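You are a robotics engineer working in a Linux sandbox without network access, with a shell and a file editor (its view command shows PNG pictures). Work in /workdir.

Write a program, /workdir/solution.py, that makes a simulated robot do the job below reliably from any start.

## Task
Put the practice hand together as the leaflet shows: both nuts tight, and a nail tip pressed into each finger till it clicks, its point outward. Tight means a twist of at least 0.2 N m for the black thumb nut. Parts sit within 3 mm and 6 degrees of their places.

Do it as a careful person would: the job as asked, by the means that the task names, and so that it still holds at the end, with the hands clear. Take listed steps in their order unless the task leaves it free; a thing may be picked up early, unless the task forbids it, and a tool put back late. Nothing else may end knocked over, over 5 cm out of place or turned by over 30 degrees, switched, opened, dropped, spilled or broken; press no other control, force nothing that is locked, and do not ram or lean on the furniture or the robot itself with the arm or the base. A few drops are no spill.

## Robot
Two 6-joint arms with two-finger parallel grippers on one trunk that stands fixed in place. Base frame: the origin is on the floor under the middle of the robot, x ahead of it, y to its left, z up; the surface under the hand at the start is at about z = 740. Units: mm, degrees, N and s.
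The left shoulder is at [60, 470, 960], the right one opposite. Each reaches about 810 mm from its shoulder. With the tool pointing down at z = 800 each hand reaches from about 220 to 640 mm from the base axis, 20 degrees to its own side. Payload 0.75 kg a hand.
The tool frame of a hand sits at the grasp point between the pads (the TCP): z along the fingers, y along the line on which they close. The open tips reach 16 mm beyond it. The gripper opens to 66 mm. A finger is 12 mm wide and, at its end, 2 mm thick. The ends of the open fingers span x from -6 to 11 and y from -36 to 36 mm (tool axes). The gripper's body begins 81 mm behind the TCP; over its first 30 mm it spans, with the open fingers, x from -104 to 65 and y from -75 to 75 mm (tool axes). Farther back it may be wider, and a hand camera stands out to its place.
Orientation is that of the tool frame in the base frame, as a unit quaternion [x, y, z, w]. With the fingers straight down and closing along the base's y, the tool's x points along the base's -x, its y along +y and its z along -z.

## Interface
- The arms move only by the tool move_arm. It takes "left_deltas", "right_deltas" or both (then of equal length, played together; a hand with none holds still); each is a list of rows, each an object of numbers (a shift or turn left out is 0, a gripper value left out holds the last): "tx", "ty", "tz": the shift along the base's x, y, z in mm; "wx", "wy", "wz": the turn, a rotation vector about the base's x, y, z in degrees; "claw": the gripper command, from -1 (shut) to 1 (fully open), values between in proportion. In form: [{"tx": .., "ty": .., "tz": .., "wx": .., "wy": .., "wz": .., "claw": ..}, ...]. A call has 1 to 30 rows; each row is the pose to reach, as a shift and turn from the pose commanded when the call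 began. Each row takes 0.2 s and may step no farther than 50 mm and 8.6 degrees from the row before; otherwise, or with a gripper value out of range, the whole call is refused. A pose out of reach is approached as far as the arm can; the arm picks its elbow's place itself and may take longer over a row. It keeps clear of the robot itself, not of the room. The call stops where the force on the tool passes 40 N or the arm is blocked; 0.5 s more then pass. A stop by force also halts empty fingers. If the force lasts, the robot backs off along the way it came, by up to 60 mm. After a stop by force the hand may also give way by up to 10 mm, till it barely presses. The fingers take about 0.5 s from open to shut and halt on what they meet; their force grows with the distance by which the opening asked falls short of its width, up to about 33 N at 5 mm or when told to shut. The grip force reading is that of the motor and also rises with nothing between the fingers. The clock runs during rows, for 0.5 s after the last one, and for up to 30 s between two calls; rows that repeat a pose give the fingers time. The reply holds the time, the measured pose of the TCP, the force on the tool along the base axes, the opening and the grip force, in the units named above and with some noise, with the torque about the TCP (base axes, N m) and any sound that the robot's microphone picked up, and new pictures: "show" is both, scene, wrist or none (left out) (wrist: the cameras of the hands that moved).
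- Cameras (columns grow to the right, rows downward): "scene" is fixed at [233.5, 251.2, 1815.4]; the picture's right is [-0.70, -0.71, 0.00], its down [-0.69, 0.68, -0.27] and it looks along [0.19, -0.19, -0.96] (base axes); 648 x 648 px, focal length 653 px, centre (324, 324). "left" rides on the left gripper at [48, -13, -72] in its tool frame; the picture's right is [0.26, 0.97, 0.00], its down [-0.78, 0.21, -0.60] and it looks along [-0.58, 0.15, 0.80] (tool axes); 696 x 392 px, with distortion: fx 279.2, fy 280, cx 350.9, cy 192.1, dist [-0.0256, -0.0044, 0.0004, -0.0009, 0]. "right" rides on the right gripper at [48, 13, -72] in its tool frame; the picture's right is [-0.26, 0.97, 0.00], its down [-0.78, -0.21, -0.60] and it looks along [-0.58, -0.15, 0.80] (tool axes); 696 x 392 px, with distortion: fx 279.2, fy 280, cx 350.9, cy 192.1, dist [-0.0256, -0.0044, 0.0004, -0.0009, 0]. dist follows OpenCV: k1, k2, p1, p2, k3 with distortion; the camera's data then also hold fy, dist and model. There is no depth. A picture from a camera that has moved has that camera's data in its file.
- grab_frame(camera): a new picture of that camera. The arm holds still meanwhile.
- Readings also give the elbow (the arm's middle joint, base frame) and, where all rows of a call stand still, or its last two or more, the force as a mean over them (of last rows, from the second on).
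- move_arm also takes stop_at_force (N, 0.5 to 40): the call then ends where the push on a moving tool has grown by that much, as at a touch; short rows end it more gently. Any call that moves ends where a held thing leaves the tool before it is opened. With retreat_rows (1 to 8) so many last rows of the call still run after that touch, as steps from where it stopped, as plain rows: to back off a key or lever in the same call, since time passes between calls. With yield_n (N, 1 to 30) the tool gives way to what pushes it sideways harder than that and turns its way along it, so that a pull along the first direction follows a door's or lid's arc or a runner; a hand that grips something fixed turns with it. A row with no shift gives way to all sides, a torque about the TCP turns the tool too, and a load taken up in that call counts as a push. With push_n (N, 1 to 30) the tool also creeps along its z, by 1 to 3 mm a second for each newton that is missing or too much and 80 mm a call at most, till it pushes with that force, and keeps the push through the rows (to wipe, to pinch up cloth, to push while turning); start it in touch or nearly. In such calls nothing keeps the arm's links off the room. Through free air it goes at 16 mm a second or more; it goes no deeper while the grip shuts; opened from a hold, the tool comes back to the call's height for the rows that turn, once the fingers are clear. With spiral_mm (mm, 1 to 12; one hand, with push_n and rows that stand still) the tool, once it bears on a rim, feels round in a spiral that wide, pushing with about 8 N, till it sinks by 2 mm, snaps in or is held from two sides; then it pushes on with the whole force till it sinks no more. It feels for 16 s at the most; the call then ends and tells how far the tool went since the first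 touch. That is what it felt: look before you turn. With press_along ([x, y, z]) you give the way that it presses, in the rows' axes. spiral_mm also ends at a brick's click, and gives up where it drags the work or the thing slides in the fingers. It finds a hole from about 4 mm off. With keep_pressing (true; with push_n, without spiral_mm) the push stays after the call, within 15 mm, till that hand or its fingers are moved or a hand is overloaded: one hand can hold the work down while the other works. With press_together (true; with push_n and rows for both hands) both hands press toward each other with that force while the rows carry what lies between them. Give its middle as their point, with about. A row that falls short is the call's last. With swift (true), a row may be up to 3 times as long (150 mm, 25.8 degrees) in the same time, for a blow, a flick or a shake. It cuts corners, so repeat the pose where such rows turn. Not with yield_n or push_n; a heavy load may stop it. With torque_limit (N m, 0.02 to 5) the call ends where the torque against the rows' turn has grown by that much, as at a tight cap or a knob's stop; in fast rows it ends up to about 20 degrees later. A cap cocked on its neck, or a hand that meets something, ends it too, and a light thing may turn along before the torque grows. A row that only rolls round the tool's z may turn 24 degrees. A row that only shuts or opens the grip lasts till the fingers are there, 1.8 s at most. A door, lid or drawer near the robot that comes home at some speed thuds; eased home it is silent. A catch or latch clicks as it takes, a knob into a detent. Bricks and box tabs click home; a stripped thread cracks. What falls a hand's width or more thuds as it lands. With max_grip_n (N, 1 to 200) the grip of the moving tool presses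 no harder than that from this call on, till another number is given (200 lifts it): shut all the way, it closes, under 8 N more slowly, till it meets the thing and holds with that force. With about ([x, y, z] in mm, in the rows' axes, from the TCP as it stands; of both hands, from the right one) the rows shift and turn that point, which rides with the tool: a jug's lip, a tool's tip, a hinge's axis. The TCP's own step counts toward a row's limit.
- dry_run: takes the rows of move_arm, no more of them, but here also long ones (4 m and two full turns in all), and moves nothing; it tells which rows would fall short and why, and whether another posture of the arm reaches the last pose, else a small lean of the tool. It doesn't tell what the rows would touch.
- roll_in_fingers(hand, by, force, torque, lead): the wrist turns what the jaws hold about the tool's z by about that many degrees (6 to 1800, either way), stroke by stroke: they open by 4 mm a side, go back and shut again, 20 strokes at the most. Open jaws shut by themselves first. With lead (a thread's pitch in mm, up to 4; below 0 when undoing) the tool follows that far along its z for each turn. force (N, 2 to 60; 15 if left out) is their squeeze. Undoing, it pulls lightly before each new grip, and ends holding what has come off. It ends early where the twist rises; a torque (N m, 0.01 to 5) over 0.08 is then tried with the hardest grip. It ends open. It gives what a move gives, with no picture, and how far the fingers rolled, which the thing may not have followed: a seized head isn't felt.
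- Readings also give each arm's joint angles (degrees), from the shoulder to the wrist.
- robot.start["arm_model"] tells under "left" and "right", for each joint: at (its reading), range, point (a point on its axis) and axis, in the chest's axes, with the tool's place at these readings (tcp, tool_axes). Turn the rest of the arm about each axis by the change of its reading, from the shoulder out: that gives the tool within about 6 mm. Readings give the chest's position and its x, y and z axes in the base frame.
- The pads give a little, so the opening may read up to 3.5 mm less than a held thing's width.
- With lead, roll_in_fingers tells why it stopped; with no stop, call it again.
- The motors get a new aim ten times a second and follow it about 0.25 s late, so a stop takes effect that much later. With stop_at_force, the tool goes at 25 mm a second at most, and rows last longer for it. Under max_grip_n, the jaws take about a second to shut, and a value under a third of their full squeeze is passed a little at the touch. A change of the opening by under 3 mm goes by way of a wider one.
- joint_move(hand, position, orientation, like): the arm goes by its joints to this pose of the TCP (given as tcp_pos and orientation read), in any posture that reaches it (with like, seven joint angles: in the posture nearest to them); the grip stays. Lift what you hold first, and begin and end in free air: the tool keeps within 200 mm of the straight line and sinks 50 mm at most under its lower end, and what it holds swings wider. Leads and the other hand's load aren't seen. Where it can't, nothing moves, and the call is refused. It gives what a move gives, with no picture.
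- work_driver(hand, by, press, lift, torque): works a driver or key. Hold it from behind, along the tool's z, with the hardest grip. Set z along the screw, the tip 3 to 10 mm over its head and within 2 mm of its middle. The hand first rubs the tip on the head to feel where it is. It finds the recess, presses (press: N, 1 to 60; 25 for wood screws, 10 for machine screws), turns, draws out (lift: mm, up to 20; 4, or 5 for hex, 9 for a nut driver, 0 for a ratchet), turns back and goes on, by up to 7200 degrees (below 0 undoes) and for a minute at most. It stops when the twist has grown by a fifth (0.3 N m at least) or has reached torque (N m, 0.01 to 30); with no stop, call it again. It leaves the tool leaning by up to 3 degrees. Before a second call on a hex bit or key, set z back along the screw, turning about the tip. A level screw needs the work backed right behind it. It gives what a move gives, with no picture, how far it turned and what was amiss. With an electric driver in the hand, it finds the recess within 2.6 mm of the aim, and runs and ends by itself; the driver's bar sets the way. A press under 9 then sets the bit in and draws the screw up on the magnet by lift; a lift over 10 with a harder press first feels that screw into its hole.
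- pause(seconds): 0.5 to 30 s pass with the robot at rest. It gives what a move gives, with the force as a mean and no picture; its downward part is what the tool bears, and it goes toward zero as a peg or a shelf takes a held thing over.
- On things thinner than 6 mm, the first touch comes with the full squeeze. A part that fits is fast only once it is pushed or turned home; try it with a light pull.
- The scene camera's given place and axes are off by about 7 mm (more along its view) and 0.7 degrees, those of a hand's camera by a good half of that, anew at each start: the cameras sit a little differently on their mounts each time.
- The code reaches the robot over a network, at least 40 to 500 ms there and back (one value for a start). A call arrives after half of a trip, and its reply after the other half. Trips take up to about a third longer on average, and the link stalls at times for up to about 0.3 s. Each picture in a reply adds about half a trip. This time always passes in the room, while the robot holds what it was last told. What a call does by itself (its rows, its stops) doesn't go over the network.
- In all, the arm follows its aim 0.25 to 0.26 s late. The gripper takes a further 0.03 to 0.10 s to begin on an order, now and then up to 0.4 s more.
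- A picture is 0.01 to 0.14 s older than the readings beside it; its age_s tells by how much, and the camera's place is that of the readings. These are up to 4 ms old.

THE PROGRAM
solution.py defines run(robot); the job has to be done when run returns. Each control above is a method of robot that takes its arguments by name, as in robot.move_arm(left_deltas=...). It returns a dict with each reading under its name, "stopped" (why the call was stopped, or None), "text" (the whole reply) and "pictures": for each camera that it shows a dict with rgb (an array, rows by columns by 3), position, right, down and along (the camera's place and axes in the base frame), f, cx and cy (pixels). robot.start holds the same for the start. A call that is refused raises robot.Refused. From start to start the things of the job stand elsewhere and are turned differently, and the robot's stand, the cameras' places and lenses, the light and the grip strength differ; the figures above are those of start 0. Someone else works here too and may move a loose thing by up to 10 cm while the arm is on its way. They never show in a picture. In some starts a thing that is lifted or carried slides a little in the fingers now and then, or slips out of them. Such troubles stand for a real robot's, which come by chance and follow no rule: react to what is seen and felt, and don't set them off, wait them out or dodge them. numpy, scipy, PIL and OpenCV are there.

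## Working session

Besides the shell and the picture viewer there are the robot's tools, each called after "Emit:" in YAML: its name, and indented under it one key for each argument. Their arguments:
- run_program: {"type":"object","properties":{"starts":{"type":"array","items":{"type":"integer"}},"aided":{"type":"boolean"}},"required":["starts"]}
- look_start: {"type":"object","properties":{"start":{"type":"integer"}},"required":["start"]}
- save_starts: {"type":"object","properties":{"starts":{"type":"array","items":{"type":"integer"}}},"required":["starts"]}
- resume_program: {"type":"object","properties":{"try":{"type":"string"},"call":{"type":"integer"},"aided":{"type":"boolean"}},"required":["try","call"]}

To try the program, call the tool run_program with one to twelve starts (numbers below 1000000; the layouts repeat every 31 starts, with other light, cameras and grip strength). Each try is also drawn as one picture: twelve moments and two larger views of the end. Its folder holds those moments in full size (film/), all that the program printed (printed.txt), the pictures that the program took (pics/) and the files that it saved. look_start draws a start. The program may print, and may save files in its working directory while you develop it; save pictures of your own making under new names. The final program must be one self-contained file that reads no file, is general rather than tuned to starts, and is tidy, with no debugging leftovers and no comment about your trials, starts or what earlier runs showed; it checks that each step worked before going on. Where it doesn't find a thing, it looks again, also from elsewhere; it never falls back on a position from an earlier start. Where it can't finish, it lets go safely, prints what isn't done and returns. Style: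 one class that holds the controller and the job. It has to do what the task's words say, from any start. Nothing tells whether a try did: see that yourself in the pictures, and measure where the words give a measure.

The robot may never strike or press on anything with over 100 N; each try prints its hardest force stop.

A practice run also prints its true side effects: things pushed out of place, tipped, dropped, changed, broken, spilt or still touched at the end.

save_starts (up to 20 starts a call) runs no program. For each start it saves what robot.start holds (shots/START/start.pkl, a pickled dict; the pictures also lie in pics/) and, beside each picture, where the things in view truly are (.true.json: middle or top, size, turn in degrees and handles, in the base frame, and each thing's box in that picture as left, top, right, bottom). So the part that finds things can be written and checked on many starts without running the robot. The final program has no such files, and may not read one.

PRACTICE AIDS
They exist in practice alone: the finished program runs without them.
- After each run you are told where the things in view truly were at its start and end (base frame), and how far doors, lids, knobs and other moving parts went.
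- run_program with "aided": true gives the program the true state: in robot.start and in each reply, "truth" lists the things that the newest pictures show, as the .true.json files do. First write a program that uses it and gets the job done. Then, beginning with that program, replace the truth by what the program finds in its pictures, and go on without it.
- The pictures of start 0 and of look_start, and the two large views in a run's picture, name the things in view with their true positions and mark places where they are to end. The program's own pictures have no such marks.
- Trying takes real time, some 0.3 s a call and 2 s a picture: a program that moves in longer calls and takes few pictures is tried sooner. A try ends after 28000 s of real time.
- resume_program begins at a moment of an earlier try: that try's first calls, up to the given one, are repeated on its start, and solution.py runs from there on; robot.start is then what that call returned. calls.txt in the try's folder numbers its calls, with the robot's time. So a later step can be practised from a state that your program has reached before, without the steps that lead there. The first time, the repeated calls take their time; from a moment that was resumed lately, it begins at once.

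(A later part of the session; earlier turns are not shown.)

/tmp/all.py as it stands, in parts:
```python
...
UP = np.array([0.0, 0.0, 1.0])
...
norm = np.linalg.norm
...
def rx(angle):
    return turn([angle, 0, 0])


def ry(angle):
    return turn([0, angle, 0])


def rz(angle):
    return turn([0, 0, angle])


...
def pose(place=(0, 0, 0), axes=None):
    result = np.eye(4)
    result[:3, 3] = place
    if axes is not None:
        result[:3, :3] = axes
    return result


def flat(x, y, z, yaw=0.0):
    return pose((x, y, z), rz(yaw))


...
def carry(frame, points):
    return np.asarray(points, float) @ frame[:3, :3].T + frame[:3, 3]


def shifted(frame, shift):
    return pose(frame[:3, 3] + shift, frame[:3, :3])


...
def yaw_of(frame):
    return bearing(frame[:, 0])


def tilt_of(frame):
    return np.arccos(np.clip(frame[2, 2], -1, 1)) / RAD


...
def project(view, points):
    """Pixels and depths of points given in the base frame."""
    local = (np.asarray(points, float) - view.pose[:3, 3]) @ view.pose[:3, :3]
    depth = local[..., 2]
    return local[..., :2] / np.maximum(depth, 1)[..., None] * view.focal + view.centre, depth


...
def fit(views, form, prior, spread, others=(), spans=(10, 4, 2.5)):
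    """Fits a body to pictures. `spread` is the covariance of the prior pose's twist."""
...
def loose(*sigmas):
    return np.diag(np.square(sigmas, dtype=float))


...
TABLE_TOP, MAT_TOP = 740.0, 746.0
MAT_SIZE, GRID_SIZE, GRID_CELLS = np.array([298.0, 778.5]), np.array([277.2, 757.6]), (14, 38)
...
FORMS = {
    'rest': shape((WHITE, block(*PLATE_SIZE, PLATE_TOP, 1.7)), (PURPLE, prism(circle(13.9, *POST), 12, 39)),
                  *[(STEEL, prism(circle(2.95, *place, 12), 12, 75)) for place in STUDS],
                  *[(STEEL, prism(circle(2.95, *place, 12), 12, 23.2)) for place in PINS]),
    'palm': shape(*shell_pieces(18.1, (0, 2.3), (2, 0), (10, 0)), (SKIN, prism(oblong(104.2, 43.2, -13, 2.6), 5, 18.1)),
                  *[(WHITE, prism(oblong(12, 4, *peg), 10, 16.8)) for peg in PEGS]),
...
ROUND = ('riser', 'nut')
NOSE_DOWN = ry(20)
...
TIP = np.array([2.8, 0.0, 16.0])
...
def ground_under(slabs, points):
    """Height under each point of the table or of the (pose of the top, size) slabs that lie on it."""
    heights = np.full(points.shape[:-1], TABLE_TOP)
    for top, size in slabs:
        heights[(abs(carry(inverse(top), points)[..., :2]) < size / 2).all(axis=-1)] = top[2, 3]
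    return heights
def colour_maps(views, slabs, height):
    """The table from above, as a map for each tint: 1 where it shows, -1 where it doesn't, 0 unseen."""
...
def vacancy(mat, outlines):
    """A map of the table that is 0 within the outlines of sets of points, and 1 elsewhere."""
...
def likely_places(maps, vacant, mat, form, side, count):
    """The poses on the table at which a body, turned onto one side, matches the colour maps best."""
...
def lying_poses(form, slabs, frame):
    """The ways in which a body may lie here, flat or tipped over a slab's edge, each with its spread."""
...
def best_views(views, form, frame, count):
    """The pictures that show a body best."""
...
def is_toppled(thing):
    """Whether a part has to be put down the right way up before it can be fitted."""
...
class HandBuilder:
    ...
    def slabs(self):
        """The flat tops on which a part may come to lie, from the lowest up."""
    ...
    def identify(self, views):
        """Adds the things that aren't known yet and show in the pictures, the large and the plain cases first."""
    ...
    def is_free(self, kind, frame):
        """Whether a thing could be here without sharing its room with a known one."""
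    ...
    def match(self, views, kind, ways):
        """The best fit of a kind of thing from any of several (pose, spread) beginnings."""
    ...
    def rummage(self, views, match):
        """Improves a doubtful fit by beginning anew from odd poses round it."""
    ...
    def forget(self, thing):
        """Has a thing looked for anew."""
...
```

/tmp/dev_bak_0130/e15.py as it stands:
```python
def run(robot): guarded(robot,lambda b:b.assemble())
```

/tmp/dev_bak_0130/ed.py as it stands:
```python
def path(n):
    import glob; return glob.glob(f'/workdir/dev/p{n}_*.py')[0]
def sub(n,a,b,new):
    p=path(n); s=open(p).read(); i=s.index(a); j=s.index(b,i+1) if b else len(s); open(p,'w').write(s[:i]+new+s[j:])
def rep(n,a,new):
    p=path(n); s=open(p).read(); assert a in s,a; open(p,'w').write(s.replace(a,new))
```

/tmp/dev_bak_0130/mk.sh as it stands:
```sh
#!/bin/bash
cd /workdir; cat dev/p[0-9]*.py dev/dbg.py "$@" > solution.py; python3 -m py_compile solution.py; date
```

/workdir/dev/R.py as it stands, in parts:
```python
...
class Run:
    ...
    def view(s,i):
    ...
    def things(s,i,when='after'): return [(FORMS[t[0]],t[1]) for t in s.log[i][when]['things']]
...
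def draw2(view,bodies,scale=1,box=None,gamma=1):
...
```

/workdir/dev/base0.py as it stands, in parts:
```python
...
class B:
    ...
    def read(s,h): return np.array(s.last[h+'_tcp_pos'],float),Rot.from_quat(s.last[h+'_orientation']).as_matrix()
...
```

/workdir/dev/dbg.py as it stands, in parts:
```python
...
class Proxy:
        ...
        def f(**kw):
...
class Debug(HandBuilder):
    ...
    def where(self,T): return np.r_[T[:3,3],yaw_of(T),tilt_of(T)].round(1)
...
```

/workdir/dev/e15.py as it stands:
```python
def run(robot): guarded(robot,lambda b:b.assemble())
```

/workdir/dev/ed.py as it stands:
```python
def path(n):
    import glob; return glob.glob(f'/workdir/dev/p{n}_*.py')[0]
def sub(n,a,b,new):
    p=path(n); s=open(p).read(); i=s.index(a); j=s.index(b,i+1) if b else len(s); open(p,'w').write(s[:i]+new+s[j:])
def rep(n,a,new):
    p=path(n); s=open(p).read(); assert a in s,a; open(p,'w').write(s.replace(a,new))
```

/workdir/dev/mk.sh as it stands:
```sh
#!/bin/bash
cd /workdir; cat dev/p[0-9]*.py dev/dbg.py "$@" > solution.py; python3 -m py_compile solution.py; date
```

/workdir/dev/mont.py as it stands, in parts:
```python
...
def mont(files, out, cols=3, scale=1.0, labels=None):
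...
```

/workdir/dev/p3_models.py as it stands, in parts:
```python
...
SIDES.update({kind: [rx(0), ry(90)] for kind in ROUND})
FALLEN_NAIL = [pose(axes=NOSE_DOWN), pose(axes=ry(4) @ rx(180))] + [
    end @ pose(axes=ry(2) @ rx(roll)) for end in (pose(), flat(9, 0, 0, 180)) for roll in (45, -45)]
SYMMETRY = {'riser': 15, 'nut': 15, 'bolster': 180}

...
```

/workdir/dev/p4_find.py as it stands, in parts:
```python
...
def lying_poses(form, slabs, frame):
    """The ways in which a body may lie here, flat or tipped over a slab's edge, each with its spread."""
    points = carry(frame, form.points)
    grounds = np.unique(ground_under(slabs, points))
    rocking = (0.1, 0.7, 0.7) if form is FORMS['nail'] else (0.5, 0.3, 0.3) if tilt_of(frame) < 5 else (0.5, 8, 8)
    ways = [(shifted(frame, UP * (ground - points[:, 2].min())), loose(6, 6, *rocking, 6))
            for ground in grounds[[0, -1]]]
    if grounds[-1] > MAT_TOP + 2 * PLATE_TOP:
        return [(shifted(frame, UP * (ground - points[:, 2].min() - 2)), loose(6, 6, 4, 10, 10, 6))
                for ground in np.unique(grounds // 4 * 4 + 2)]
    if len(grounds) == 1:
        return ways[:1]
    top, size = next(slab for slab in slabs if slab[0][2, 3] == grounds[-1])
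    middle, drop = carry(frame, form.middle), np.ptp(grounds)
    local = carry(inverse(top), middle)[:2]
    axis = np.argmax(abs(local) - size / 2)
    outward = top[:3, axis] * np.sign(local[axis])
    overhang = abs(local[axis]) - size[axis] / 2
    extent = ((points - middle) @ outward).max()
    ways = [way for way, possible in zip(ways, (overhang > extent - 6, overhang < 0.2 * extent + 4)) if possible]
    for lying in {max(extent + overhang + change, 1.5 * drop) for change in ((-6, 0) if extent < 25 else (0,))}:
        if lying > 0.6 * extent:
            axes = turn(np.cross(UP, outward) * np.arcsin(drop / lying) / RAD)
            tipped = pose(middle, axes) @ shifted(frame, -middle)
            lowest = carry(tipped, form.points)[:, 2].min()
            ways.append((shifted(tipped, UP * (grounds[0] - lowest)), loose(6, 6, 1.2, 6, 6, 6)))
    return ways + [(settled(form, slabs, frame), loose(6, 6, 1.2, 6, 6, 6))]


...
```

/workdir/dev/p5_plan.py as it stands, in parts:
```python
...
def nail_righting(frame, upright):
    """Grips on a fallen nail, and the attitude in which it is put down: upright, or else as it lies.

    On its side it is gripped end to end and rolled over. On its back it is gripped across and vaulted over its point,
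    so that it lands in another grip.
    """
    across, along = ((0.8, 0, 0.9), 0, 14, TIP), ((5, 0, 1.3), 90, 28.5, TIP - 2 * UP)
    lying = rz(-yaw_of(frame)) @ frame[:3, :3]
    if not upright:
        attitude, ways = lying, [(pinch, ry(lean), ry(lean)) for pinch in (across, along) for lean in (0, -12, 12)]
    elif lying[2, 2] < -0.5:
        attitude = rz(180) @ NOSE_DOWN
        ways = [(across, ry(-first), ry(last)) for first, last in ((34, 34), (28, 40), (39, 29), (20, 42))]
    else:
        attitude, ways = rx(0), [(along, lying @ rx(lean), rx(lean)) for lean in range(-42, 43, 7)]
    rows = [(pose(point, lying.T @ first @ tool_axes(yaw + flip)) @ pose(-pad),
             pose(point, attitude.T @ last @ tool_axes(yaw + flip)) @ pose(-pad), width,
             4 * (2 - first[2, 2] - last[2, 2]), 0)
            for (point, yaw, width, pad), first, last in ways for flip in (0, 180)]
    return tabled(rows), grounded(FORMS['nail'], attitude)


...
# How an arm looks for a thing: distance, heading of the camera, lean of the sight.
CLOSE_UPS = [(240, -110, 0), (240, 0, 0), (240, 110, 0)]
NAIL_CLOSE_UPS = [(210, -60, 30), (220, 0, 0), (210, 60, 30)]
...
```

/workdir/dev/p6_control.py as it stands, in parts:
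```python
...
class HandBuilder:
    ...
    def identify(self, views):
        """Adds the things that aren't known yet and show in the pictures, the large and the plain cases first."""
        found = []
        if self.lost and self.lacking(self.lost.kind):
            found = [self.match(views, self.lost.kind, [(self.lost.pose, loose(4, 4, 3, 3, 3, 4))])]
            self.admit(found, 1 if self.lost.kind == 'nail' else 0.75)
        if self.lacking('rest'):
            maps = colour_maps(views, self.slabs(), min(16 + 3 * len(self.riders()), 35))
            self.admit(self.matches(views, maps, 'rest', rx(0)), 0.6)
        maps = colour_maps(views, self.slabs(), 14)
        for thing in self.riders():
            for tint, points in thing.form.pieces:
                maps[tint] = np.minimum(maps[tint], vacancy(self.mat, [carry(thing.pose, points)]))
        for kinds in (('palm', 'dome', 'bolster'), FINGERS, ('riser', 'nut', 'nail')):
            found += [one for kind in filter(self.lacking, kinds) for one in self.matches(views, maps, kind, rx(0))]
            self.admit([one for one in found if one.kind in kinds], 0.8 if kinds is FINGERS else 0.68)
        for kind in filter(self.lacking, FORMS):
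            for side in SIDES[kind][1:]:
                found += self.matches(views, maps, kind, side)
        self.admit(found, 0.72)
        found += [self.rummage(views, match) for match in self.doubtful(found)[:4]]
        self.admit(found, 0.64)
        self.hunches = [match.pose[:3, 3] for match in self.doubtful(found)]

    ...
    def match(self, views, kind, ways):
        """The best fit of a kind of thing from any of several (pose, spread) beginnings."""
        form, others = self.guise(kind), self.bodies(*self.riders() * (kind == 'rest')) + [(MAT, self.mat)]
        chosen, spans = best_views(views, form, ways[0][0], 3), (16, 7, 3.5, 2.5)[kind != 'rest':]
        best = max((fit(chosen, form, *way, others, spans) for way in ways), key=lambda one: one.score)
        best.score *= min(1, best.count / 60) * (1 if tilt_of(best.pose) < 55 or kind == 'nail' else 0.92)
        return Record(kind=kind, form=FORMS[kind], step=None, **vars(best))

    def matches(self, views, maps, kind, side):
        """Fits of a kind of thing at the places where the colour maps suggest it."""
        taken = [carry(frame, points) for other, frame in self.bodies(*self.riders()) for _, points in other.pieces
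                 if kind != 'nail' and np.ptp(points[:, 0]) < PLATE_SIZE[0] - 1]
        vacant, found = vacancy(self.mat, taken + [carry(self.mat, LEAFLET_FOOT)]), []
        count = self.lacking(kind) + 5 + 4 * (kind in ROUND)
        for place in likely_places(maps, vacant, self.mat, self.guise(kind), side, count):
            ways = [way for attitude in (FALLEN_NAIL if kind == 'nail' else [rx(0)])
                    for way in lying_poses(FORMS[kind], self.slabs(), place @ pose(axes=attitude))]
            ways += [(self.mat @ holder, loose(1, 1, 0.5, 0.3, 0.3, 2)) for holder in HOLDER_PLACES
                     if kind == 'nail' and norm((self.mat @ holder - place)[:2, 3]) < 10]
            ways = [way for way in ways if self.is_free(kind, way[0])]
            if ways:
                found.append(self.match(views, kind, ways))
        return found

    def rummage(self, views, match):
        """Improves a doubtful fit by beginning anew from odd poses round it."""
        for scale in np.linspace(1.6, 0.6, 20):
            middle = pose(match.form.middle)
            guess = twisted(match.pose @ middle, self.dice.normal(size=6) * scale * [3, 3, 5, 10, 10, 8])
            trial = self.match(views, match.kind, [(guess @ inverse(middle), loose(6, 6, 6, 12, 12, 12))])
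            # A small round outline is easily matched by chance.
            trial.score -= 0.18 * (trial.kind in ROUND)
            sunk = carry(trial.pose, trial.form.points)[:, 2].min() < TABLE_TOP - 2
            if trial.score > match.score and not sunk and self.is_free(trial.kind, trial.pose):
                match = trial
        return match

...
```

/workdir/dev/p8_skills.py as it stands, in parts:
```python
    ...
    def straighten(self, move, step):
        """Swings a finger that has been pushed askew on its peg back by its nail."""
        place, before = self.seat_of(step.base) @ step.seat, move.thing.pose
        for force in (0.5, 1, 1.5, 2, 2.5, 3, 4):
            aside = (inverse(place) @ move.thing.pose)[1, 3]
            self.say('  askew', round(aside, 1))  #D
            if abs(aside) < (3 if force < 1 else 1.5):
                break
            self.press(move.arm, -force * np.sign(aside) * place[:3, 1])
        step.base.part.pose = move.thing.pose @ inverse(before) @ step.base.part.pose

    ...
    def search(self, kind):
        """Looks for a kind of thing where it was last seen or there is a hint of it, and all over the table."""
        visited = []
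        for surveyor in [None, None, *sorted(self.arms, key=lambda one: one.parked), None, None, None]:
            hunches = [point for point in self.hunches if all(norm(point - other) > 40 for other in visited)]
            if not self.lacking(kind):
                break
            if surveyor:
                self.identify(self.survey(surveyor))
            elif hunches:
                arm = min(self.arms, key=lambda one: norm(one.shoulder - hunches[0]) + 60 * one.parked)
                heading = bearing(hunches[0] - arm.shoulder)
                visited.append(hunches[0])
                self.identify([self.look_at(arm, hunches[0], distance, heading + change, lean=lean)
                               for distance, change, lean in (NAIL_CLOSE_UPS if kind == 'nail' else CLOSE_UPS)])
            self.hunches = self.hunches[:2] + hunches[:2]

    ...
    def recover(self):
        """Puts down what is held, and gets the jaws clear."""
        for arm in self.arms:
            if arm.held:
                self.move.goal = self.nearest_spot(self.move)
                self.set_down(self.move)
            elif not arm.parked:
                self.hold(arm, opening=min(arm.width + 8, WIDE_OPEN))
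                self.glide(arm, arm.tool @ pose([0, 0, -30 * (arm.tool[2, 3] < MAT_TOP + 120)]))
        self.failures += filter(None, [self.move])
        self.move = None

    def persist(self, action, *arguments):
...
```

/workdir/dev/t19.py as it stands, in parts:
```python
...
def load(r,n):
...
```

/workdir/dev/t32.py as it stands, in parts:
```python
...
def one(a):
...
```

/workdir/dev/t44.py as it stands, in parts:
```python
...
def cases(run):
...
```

View /workdir/v/a.png

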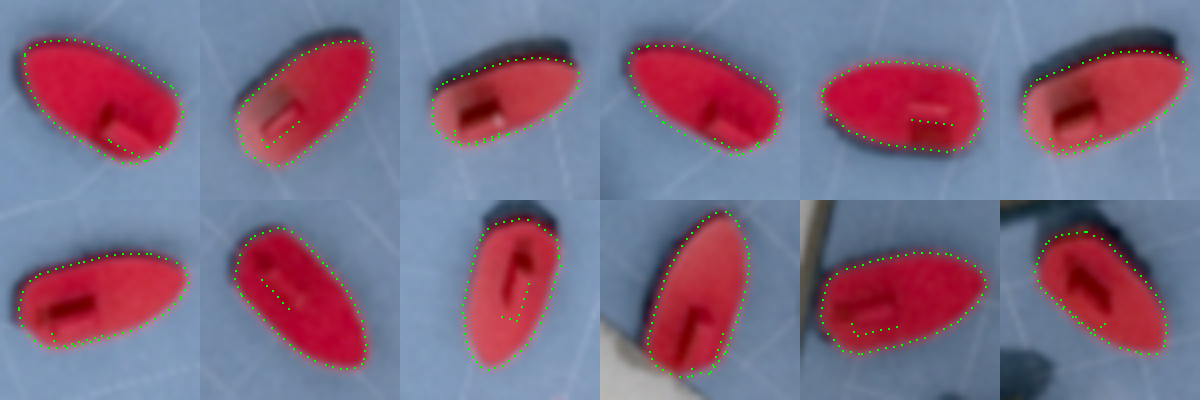

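```bash
cd /workdir/dev; python3 - <<'EOF'
from ed import *
sub(3,"FALLEN_NAIL =","SYMMETRY =","""# A fallen nail lies on its point, on a side, or on its back, where its outline stands higher than its shape has it.
FALLEN_NAIL = [(end @ pose(axes=axes), rise) for end in (pose(), flat(9, 0, 0, 180))
               for axes, rise in ((NOSE_DOWN, 0), (rx(45), 0), (rx(-45), 0), (ry(-4) @ rx(180), 1.6))]
""")
rep(4,"(0.1, 0.7, 0.7) if form","(0.15, 3, 3) if form")
rep(6,'''            ways = [way for attitude in (FALLEN_NAIL if kind == 'nail' else [rx(0)])
                    for way in lying_poses(FORMS[kind], self.slabs(), place @ pose(axes=attitude))]
''','''            ways = [(shifted(frame, UP * rise), spread)
                    for attitude, rise in (FALLEN_NAIL if kind == 'nail' else [(pose(), 0)])
                    for frame, spread in lying_poses(FORMS[kind], self.slabs(), place @ attitude)]
''')
rep(6,"            found = [self.match(views, self.lost.kind, [(self.lost.pose, loose(4, 4, 3, 3, 3, 4))])]\n","""            spread = loose(1, 1, 1, 2, 2, 2) if self.lost.kind == 'nail' else loose(4, 4, 3, 3, 3, 4)
            found = [self.match(views, self.lost.kind, [(self.lost.pose, spread)])]
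""")
rep(6,"trial.score -= 0.18 * (trial.kind in ROUND)\n            sunk = carry(trial.pose, trial.form.points)[:, 2].min() < TABLE_TOP - 2","trial.score -= 0.18 * (trial.form.radius < 20)\n            points = carry(trial.pose, trial.form.points)\n            sunk = (points[:, 2] < ground_under([(self.mat, MAT_SIZE - 20)], points) - 2).any()")
rep(6,"# A small round outline is easily matched by chance.","# A small outline is easily matched by chance.")
sub(5,"    across, along = ((0.8, 0, 0.9)","        attitude = rz(180) @ NOSE_DOWN",'''    lying, on_back = rz(-yaw_of(frame)) @ frame[:3, :3], frame[2, 2] < -0.5
    across = ((0.8, 0, 2.7), 0, 14, TIP)
    along = ((0, 0, -0.5), 90, 8, TIP) if on_back else ((5, 0, 1.3), 90, 28.5, TIP - 2 * UP)
    if not upright:
        attitude, ways = lying, [(along, rx(lean), rx(lean)) for lean in (0, -15, 15, -28, 28)]
        ways += [(across, ry(lean), ry(lean)) for lean in (-22, 22)]
    elif on_back:
''')
s=open('t43.py').read()
s=s[:s.index('run=int')].replace('t19','t44')+'''res={}
for st,n,T,b,t,vs in cases(int(sys.argv[1])):
    t0=time.time(); b.lost=None; k0=len(b.things); b.identify(vs); new=[x for x in b.things[k0:] if x.kind=='nail']
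    if not new: print(st,n,T,'none'); continue
    x=new[0]; ok=abs(tilt_of(x.pose)-T)<13; res.setdefault(T>100,[]).append((x.score,time.time()-t0))
    if not ok or x.score<0.8 or T>100: print(st,n,T,'ok' if ok else 'BAD',round(x.score,2),b.where(x.pose)[2:],end=' | ')
for k,v in res.items(): print(k,len(v),np.min(v,axis=0),np.mean(v,axis=0))
'''
open('t43.py','w').write(s)
EOF
python3 t43.py 31; python3 -c "
from V import *
print({k:round(f.radius) for k,f in FORMS.items()})"
```

```text
1000 76 173 ok 0.95 [ 752.  -171.6  174.7] | 1000 92 173 ok 0.91 [ 752.  -170.7  174.9] | 1000 114 173 ok 0.91 [752.1  86.2 176.7] | 1000 151 170 ok 0.87 [752.  114.6 176.4] | 1000 245 173 ok 0.78 [ 751.9 -154.3  175.8] | 1000 269 173 ok 0.97 [752.   98.7 177.3] | 1015 311 173 ok 0.95 [752.1 110.3 174.7] | 992 75 170 ok 0.87 [752.1 -25.4 179.4] | 992 94 44 ok 0.79 [751.3 -69.2  45.1] | 992 134 173 ok 0.85 [752.1   7.3 173.9] | 992 160 173 ok 0.8 [752.  -89.9 174.9] | 992 226 20 ok 0.76 [753.1  93.4  18.9] | 992 245 44 ok 0.8 [751.5  65.7  45.6] | 992 269 20 ok 0.78 [753.1 -60.6  17.9] | 992 289 173 ok 0.86 [752.    7.8 175.4] | 997 144 20 none
997 207 173 ok 0.87 [746.   -3.9 178.1] | 997 225 173 ok 0.9 [745.9  -7.4 178.7] | 997 242 173 ok 0.9 [745.9  -5.5 177.9] | 997 258 173 ok 0.89 [746.   -6.2 179. ] | 997 280 173 ok 0.86 [ 745.9 -178.8  175. ] | 997 297 170 ok 0.91 [752.  148.1 175.8] | True 17 [0.78 0.74] [0.89 0.89]
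False 35 [0.76 0.73] [0.87 0.87]
{'rest': 155, 'palm': 80, 'dome': 79, 'bolster': 73, 'thumb': 43, 'long finger': 54, 'medium finger': 48, 'short finger': 42, 'riser': 17, 'nut': 14, 'nail': 15}
```

```bash
cd /workdir/dev; (time python3 t32.py 29 28 26 24) 2>&1 | cut -c1-170 | tail -50; python3 t19.py 29 50 919 979 | tail -5
```

```text
29:35 nai99?[ 419. -251.] nai98?[ 418. -301.] 
29:40 bol78 nai98?[ 396. -291.] nai97?[ 396. -341.] nut79 ris79 ris69 
29:42 bol78/4 nai98?[ 418. -279.] nai95?[ 418. -329.] ris78 nut73 
29:50 nai97?[ 542. -281.] nai97?[ 542. -331.] ris78/14 ris76/15 
29:51 nai98?[ 406. -279.] nai98?[ 406. -328.] nut79 nut79/4 
29:52 nai99?[ 433. -405.] nai98?[ 433. -355.] 
29:53 nai97?[ 409. -273.] nai92?[ 409. -323.] 
29:55 nai99?[ 419. -278.] nai98?[ 418. -328.] nut97/39 ris95/22 
29:56 nai98?[ 415. -272.] nai96?[ 415. -322.] thu74/160 
29:59 pal78 thu92/15 nai98?[ 461. -364.] nai96?[ 461. -314.] 
29:61 nai98?[ 425. -274.] nai97?[ 425. -323.] ris95/25 
29:65 nai99?[ 441. -254.] nai97?[ 441. -304.] ris92/21 
28:17 bol78 nai99?[ 419. -280.] nai99?[ 420. -330.] 
28:18 med95?[ 498. -487.] thu94?[ 503. -329.] lon93?[ 639. -332.] med93?[ 373. -479.] nai99?[ 432. -380.] nai98?[ 432. -330.] nut85?[ 339. -375.] 
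28:20 nai99?[ 434. -341.] nai97?[ 433. -291.] 
28:21 nai99?[ 417. -353.] nai98?[ 417. -403.] 
28:22 bol79/3?[425. 390.] nai99?[ 437. -331.] nai96?[ 437. -281.] 
28:24 nai99?[ 430. -285.] nai98?[ 430. -335.] nut95/40 ris93/22 
28:25 nai98?[ 440. -327.] nai98?[ 441. -277.] ris80 thu87/24 
28:26 nai99?[ 417. -374.] nai98?[ 417. -323.] 
28:27 nai99?[ 417. -278.] nai99?[ 417. -328.] 
28:28 nai96?[ 455. -338.] nai89?[ 454. -388.] 
28:30 pal80 nai98?[ 407. -271.] nai98?[ 408. -321.] ris89/23 
28:34 nai99?[ 427. -270.] nai98?[ 428. -320.] ris96/21 
26:10 nai99?[ 436. -269.] nai97?[ 436. -318.] nut92/38 
26:11 bol78 nai98?[ 427. -267.] nai98?[ 426. -317.] nut76 
26:12 nai98?[ 475. -332.] nai96?[ 476. -382.] 
26:13 nai98?[ 414. -329.] nai98?[ 414. -279.] 
26:14 nai99?[ 411. -397.] nai97?[ 412. -347.] ris97/20 
26:3 pal79 med95/11?[ 303. -334.] nai100?[ 405. -294.] nai98?[ 405. -244.] ris93/21 nut76/9 
26:32 nai99?[ 435. -326.] nai98?[ 435. -276.] 
26:38 nai99?[ 418. -271.] nai97?[ 418. -321.] 
26:4 nai99?[ 424. -298.] nai99?[ 427. -248.] 
26:46 nai100?[ 452. -330.] nai97?[ 451. -380.] lon76/82 
26:6 nai99?[ 395. -265.] nai98?[ 394. -315.] 
26:9 nai100?[ 397. -282.] nai96?[ 397. -332.] ris69 
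24:1 bol71 nai98?[ 407. -273.] nai97?[ 407. -323.] 
24:147 res96?[417.  -8.] dom97?[601. 328.] pal81?[513. 174.] lon98?[ 489. -398.] med97?[ 513. -265.] thu96?[ 560. -474.] med95?[583. -89.] nai98?[ 404. -259.] nai98?[ 403
24:16 nai99?[ 407. -325.] nai97?[ 407. -375.] ris95/24 
24:19 nai99?[ 533. -292.] nai99?[ 533. -342.] nut77 ris75/15 ris72/14 
24:2 nai99?[ 423. -283.] nai94?[ 423. -333.] 
24:7 nai98?[ 409. -267.] nai97?[ 409. -317.] 

real	7m7.921s
user	13m51.353s
sys	0m5.368s
27 ['rest', 'nail']
found rest 0.65 [ 514. 2.3 746.2 -100.5 0.1]
found nail 0.85 [ 459. -113.1 759.9 -92.8 59.8]
7.3 []
```

```bash
cd /workdir/dev; (time timeout 500 python3 t18.py 29 15 5) 2>&1 | cut -c1-250 | tail -14
```

```text
29 [-106.   26. -101.] ~pal0 ~nut0 P10 ~ris0 ~ris0 P10 P5 =9.1 9s ringer12> litger7> litger4 domome6> reanut5> 17s
15 [ -80.   37. -102.] ~pal0 P4 ~ris0 P10 ~ris0 ~med0 P7 P4 =3.0 8s midger1> 13s
5 [-58.  28. -74.] ~ris0 ~pal0 P9 P3 P10 =2.8 5s bolter12> bolter4 litger4 10s

real	0m40.525s
user	0m38.716s
sys	0m1.796s
```

```bash
cd /workdir/dev; grep -E "thumb|TROUBLE" ../runs/029_start56/trace.txt | cut -c1-120 | head -30
```

```text
[56 119] found thumb 0.8 [305.1 -367.3 757.6 117.5 160.3]
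[228 462] TROUBLE the palm slipped out of the jaws
[262 530] MOVE thumb 5.1 right [4.75 -0.46 8.51] [125. -19. -42.] [563.4 0.7 759. 29.3 100.3] relay
[266 547] TROUBLE stopped in row 14 (right hand): the arm was blocked; the commanded pose is now the measured one
[269 550] MOVE thumb 6.0 right [4.75 -0.46 8.51] [125. -19. -42.] [537.2 -99. 759. 59.3 100.3] relay
[271 562] TROUBLE stopped in row 20 (right hand): the arm was blocked; the commanded pose is now the measured one
[274 564] MOVE thumb 6.8 right [4.75 -0.46 8.51] [125. -19. -42.] [536.9 -124. 759. 59.3 100.3] relay
[276 576] TROUBLE stopped in row 21 (right hand): the force on the tool passed its limit at 40 N (the readings are from 
[279 580] MOVE thumb 7.6 right [4.75 -0.46 8.51] [125. -19. -42.] [536.9 -124. 759. 59.3 100.3] relay
[281 591] TROUBLE stopped in row 20 (right hand): the arm was blocked (hand on something outside); the commanded pose is
[284 594] MOVE thumb 8.8 right [4.75 -0.46 8.51] [125. -19. -42.] [512.2 -98.7 759. 59.3 100.3] relay
[286 606] TROUBLE stopped in row 20 (right hand): the force on the tool passed its limit at 41 N (the readings are from 
[289 609] MOVE thumb 9.5 right [4.75 -0.46 8.51] [125. -19. -42.] [536.9 -124. 759. 59.3 100.3] relay
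[291 621] TROUBLE stopped in row 19 (right hand): the force on the tool passed its limit at 40 N (the readings are from 
[294 624] MOVE thumb 10.0 right [4.75 -0.46 8.51] [125. -19. -42.] [512.5 -73.7 759. 59.3 100.3] relay
[296 636] TROUBLE stopped in row 19 (right hand): the force on the tool passed its limit at 40 N (the readings are from 
[299 639] MOVE thumb 10.9 right [4.75 -0.46 8.51] [125. -19. -42.] [512.5 -73.7 759. 59.3 100.3] relay
[301 651] TROUBLE stopped in row 20 (right hand): the arm was blocked (hand on something outside); the commanded pose is
[304 654] MOVE thumb 11.7 right [4.75 -0.46 8.51] [125. -19. -42.] [537.2 -99. 759. 59.3 100.3] relay
[306 666] TROUBLE stopped in row 19 (right hand): the force on the tool passed its limit at 41 N (the readings are from 
[309 669] MOVE thumb 12.5 right [4.75 -0.46 8.51] [125. -19. -42.] [512.8 -48.7 759. 59.3 100.3] relay
[311 680] TROUBLE stopped in row 19 (right hand): the force on the tool passed its limit at 40 N (the readings are from 
[314 684] MOVE thumb 13.2 right [4.75 -0.46 8.51] [125. -19. -42.] [536.9 -124. 759. 59.3 100.3] relay
[316 696] TROUBLE stopped in row 20 (right hand): the force on the tool passed its limit at 40 N (the readings are from 
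[319 699] MOVE thumb 14.0 right [4.75 -0.46 8.51] [125. -19. -42.] [563.4 0.7 759. 29.3 100.3] relay
[321 711] TROUBLE stopped in row 19 (right hand): the force on the tool passed its limit at 40 N (the readings are from 
[324 714] MOVE thumb 15.0 right [4.75 -0.46 8.51] [125. -19. -42.] [536.9 -124. 759. 59.3 100.3] relay
[326 726] TROUBLE stopped in row 20 (right hand): the arm was blocked (hand on something outside); the commanded pose is
```

```bash
cd /workdir/dev; cat > t45.py <<'EOF'
from t19 import *
r=Run(29,56); b=load(r,57); t=[t for t in b.things if t.kind=='thumb'][0]; b.things=[x for x in b.things if x is not t]
vs=[r.view(i) for i in r.idx if i<56]; maps=colour_maps(vs,b.slabs(),14)
for P in likely_places(maps,vacancy(b.mat,[]),b.mat,t.form,rx(0),14):
    if norm((P-t.pose)[:2,3])<40:
        print(b.where(P))
        for w in lying_poses(t.form,b.slabs(),P):
            m=b.match(vs,'thumb',[w]); print('  ',b.where(w[0]),b.is_free('thumb',w[0]),round(m.score,2),b.where(m.pose))
m2=b.rummage(vs,m); print(m2.score,b.where(m2.pose))
ims=[]
for v in best_views(vs,t.form,t.pose,3):
    c=project(v,t.pose[:3,3])[0]; ims.append(draw2(v,[(t.form,m2.pose)],2.5,(max(int(c[0])-65,0),max(int(c[1])-65,0),130,130),0.8))
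mont(ims,'/workdir/v/a.png',3,1)
EOF
python3 t45.py
```

```text
[ 304.7 -369.6  746.   119.3    0. ]
   [ 304.7 -369.6  740.   119.3    0. ] True 0.73 [ 303.9 -369.4  740.7  117.     0.1]
[ 287.1 -339.4  746.   -60.7    0. ]
   [ 287.1 -339.4  740.   -60.7    0. ] True 0.37 [ 288.9 -341.9  740.4  -59.5    0.1]
0.39567668207213097 [ 290.4 -342.   741.9  -61.     9.1]
```

View /workdir/v/a.png

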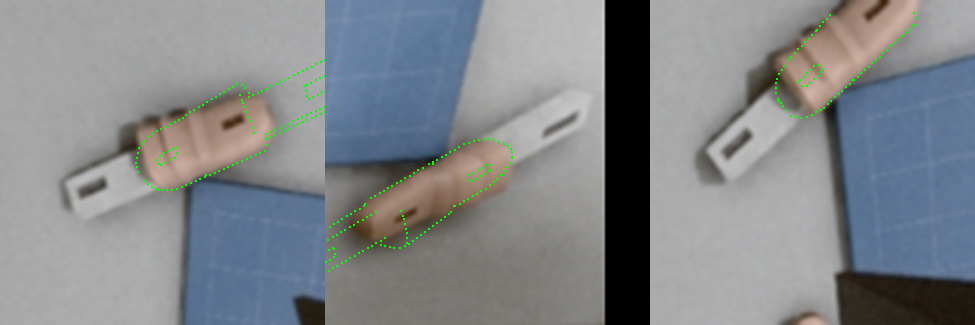

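```bash
cd /workdir/dev; python3 - <<'EOF'
from ed import *
rep(6,'''        best.score *= min(1, best.count / 60) * (1 if tilt_of(best.pose) < 55 or kind == 'nail' else 0.92)
        return Record(kind=kind, form=FORMS[kind], step=None, **vars(best))''','''        if 0.5 < best.score < 0.85 and 20 < form.radius < 100:
            leaning = fit(chosen, form, best.pose, loose(3, 3, 3, 15, 8, 3), others, (5, 4, 3, 2.5))
            best = leaning if leaning.score > best.score + 0.1 else best
        match = Record(kind=kind, form=FORMS[kind], step=None, **vars(best))
        match.score *= min(1, match.count / 60)
        # A toppled part is only believed from close up.
        if is_toppled(match):
            match.score *= 0.6 if len(views) > 3 else 1 if kind == 'nail' else 0.92
        return match''')
rep(8,'''        for surveyor in [None, None, *sorted(self.arms, key=lambda one: one.parked), None, None, None]:''','''        nearer, farther = sorted(self.arms, key=lambda one: one.parked)
        for surveyor in [None, None, nearer, None, farther, None, None, None]:''')
rep(8,'''        self.failures += filter(None, [self.move])
        self.move = None
''','''        if self.move:
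            if any(failed.thing is self.move.thing for failed in self.failures) and not self.move.thing.step:
                self.forget(self.move.thing)
            self.failures.append(self.move)
        self.move = None
''')
rep(5,"CLOSE_UPS = [(240, -110, 0), (240, 0, 0), (240, 110, 0)]","CLOSE_UPS = [(240, -80, 16), (240, 0, 0), (240, 80, 16)]")
rep(8,"if abs(aside) < (3 if force < 1 else 1.5):","if abs(aside) < (30 if force < 1 else 1.5):")
EOF
sed -i 's/^/ /;s/^ //' t32.py; python3 t32.py 29:56 26:46 28:25 29:40 26:3 29:59 | sed -E 's/nai[0-9]+\?\[[^]]*\]//g' | cut -c1-170; bash mk.sh dev/e15.py; python3 -c "
print([n%31 for n in (122,124,129,131,132,140,178,125,134,136,137,139)])"
```

```text
29:56 thu93/21   
26:46   LONG FINGER
28:25 thu86/22   ris80 
29:40 bol78   nut79 ris79 ris69 
26:3 pal79 med95/11?[ 303. -334.]   ris93/21 nut76/9 
29:59 pal78 thu92/15   
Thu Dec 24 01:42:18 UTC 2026
[29, 0, 5, 7, 8, 16, 23, 1, 10, 12, 13, 15]
```

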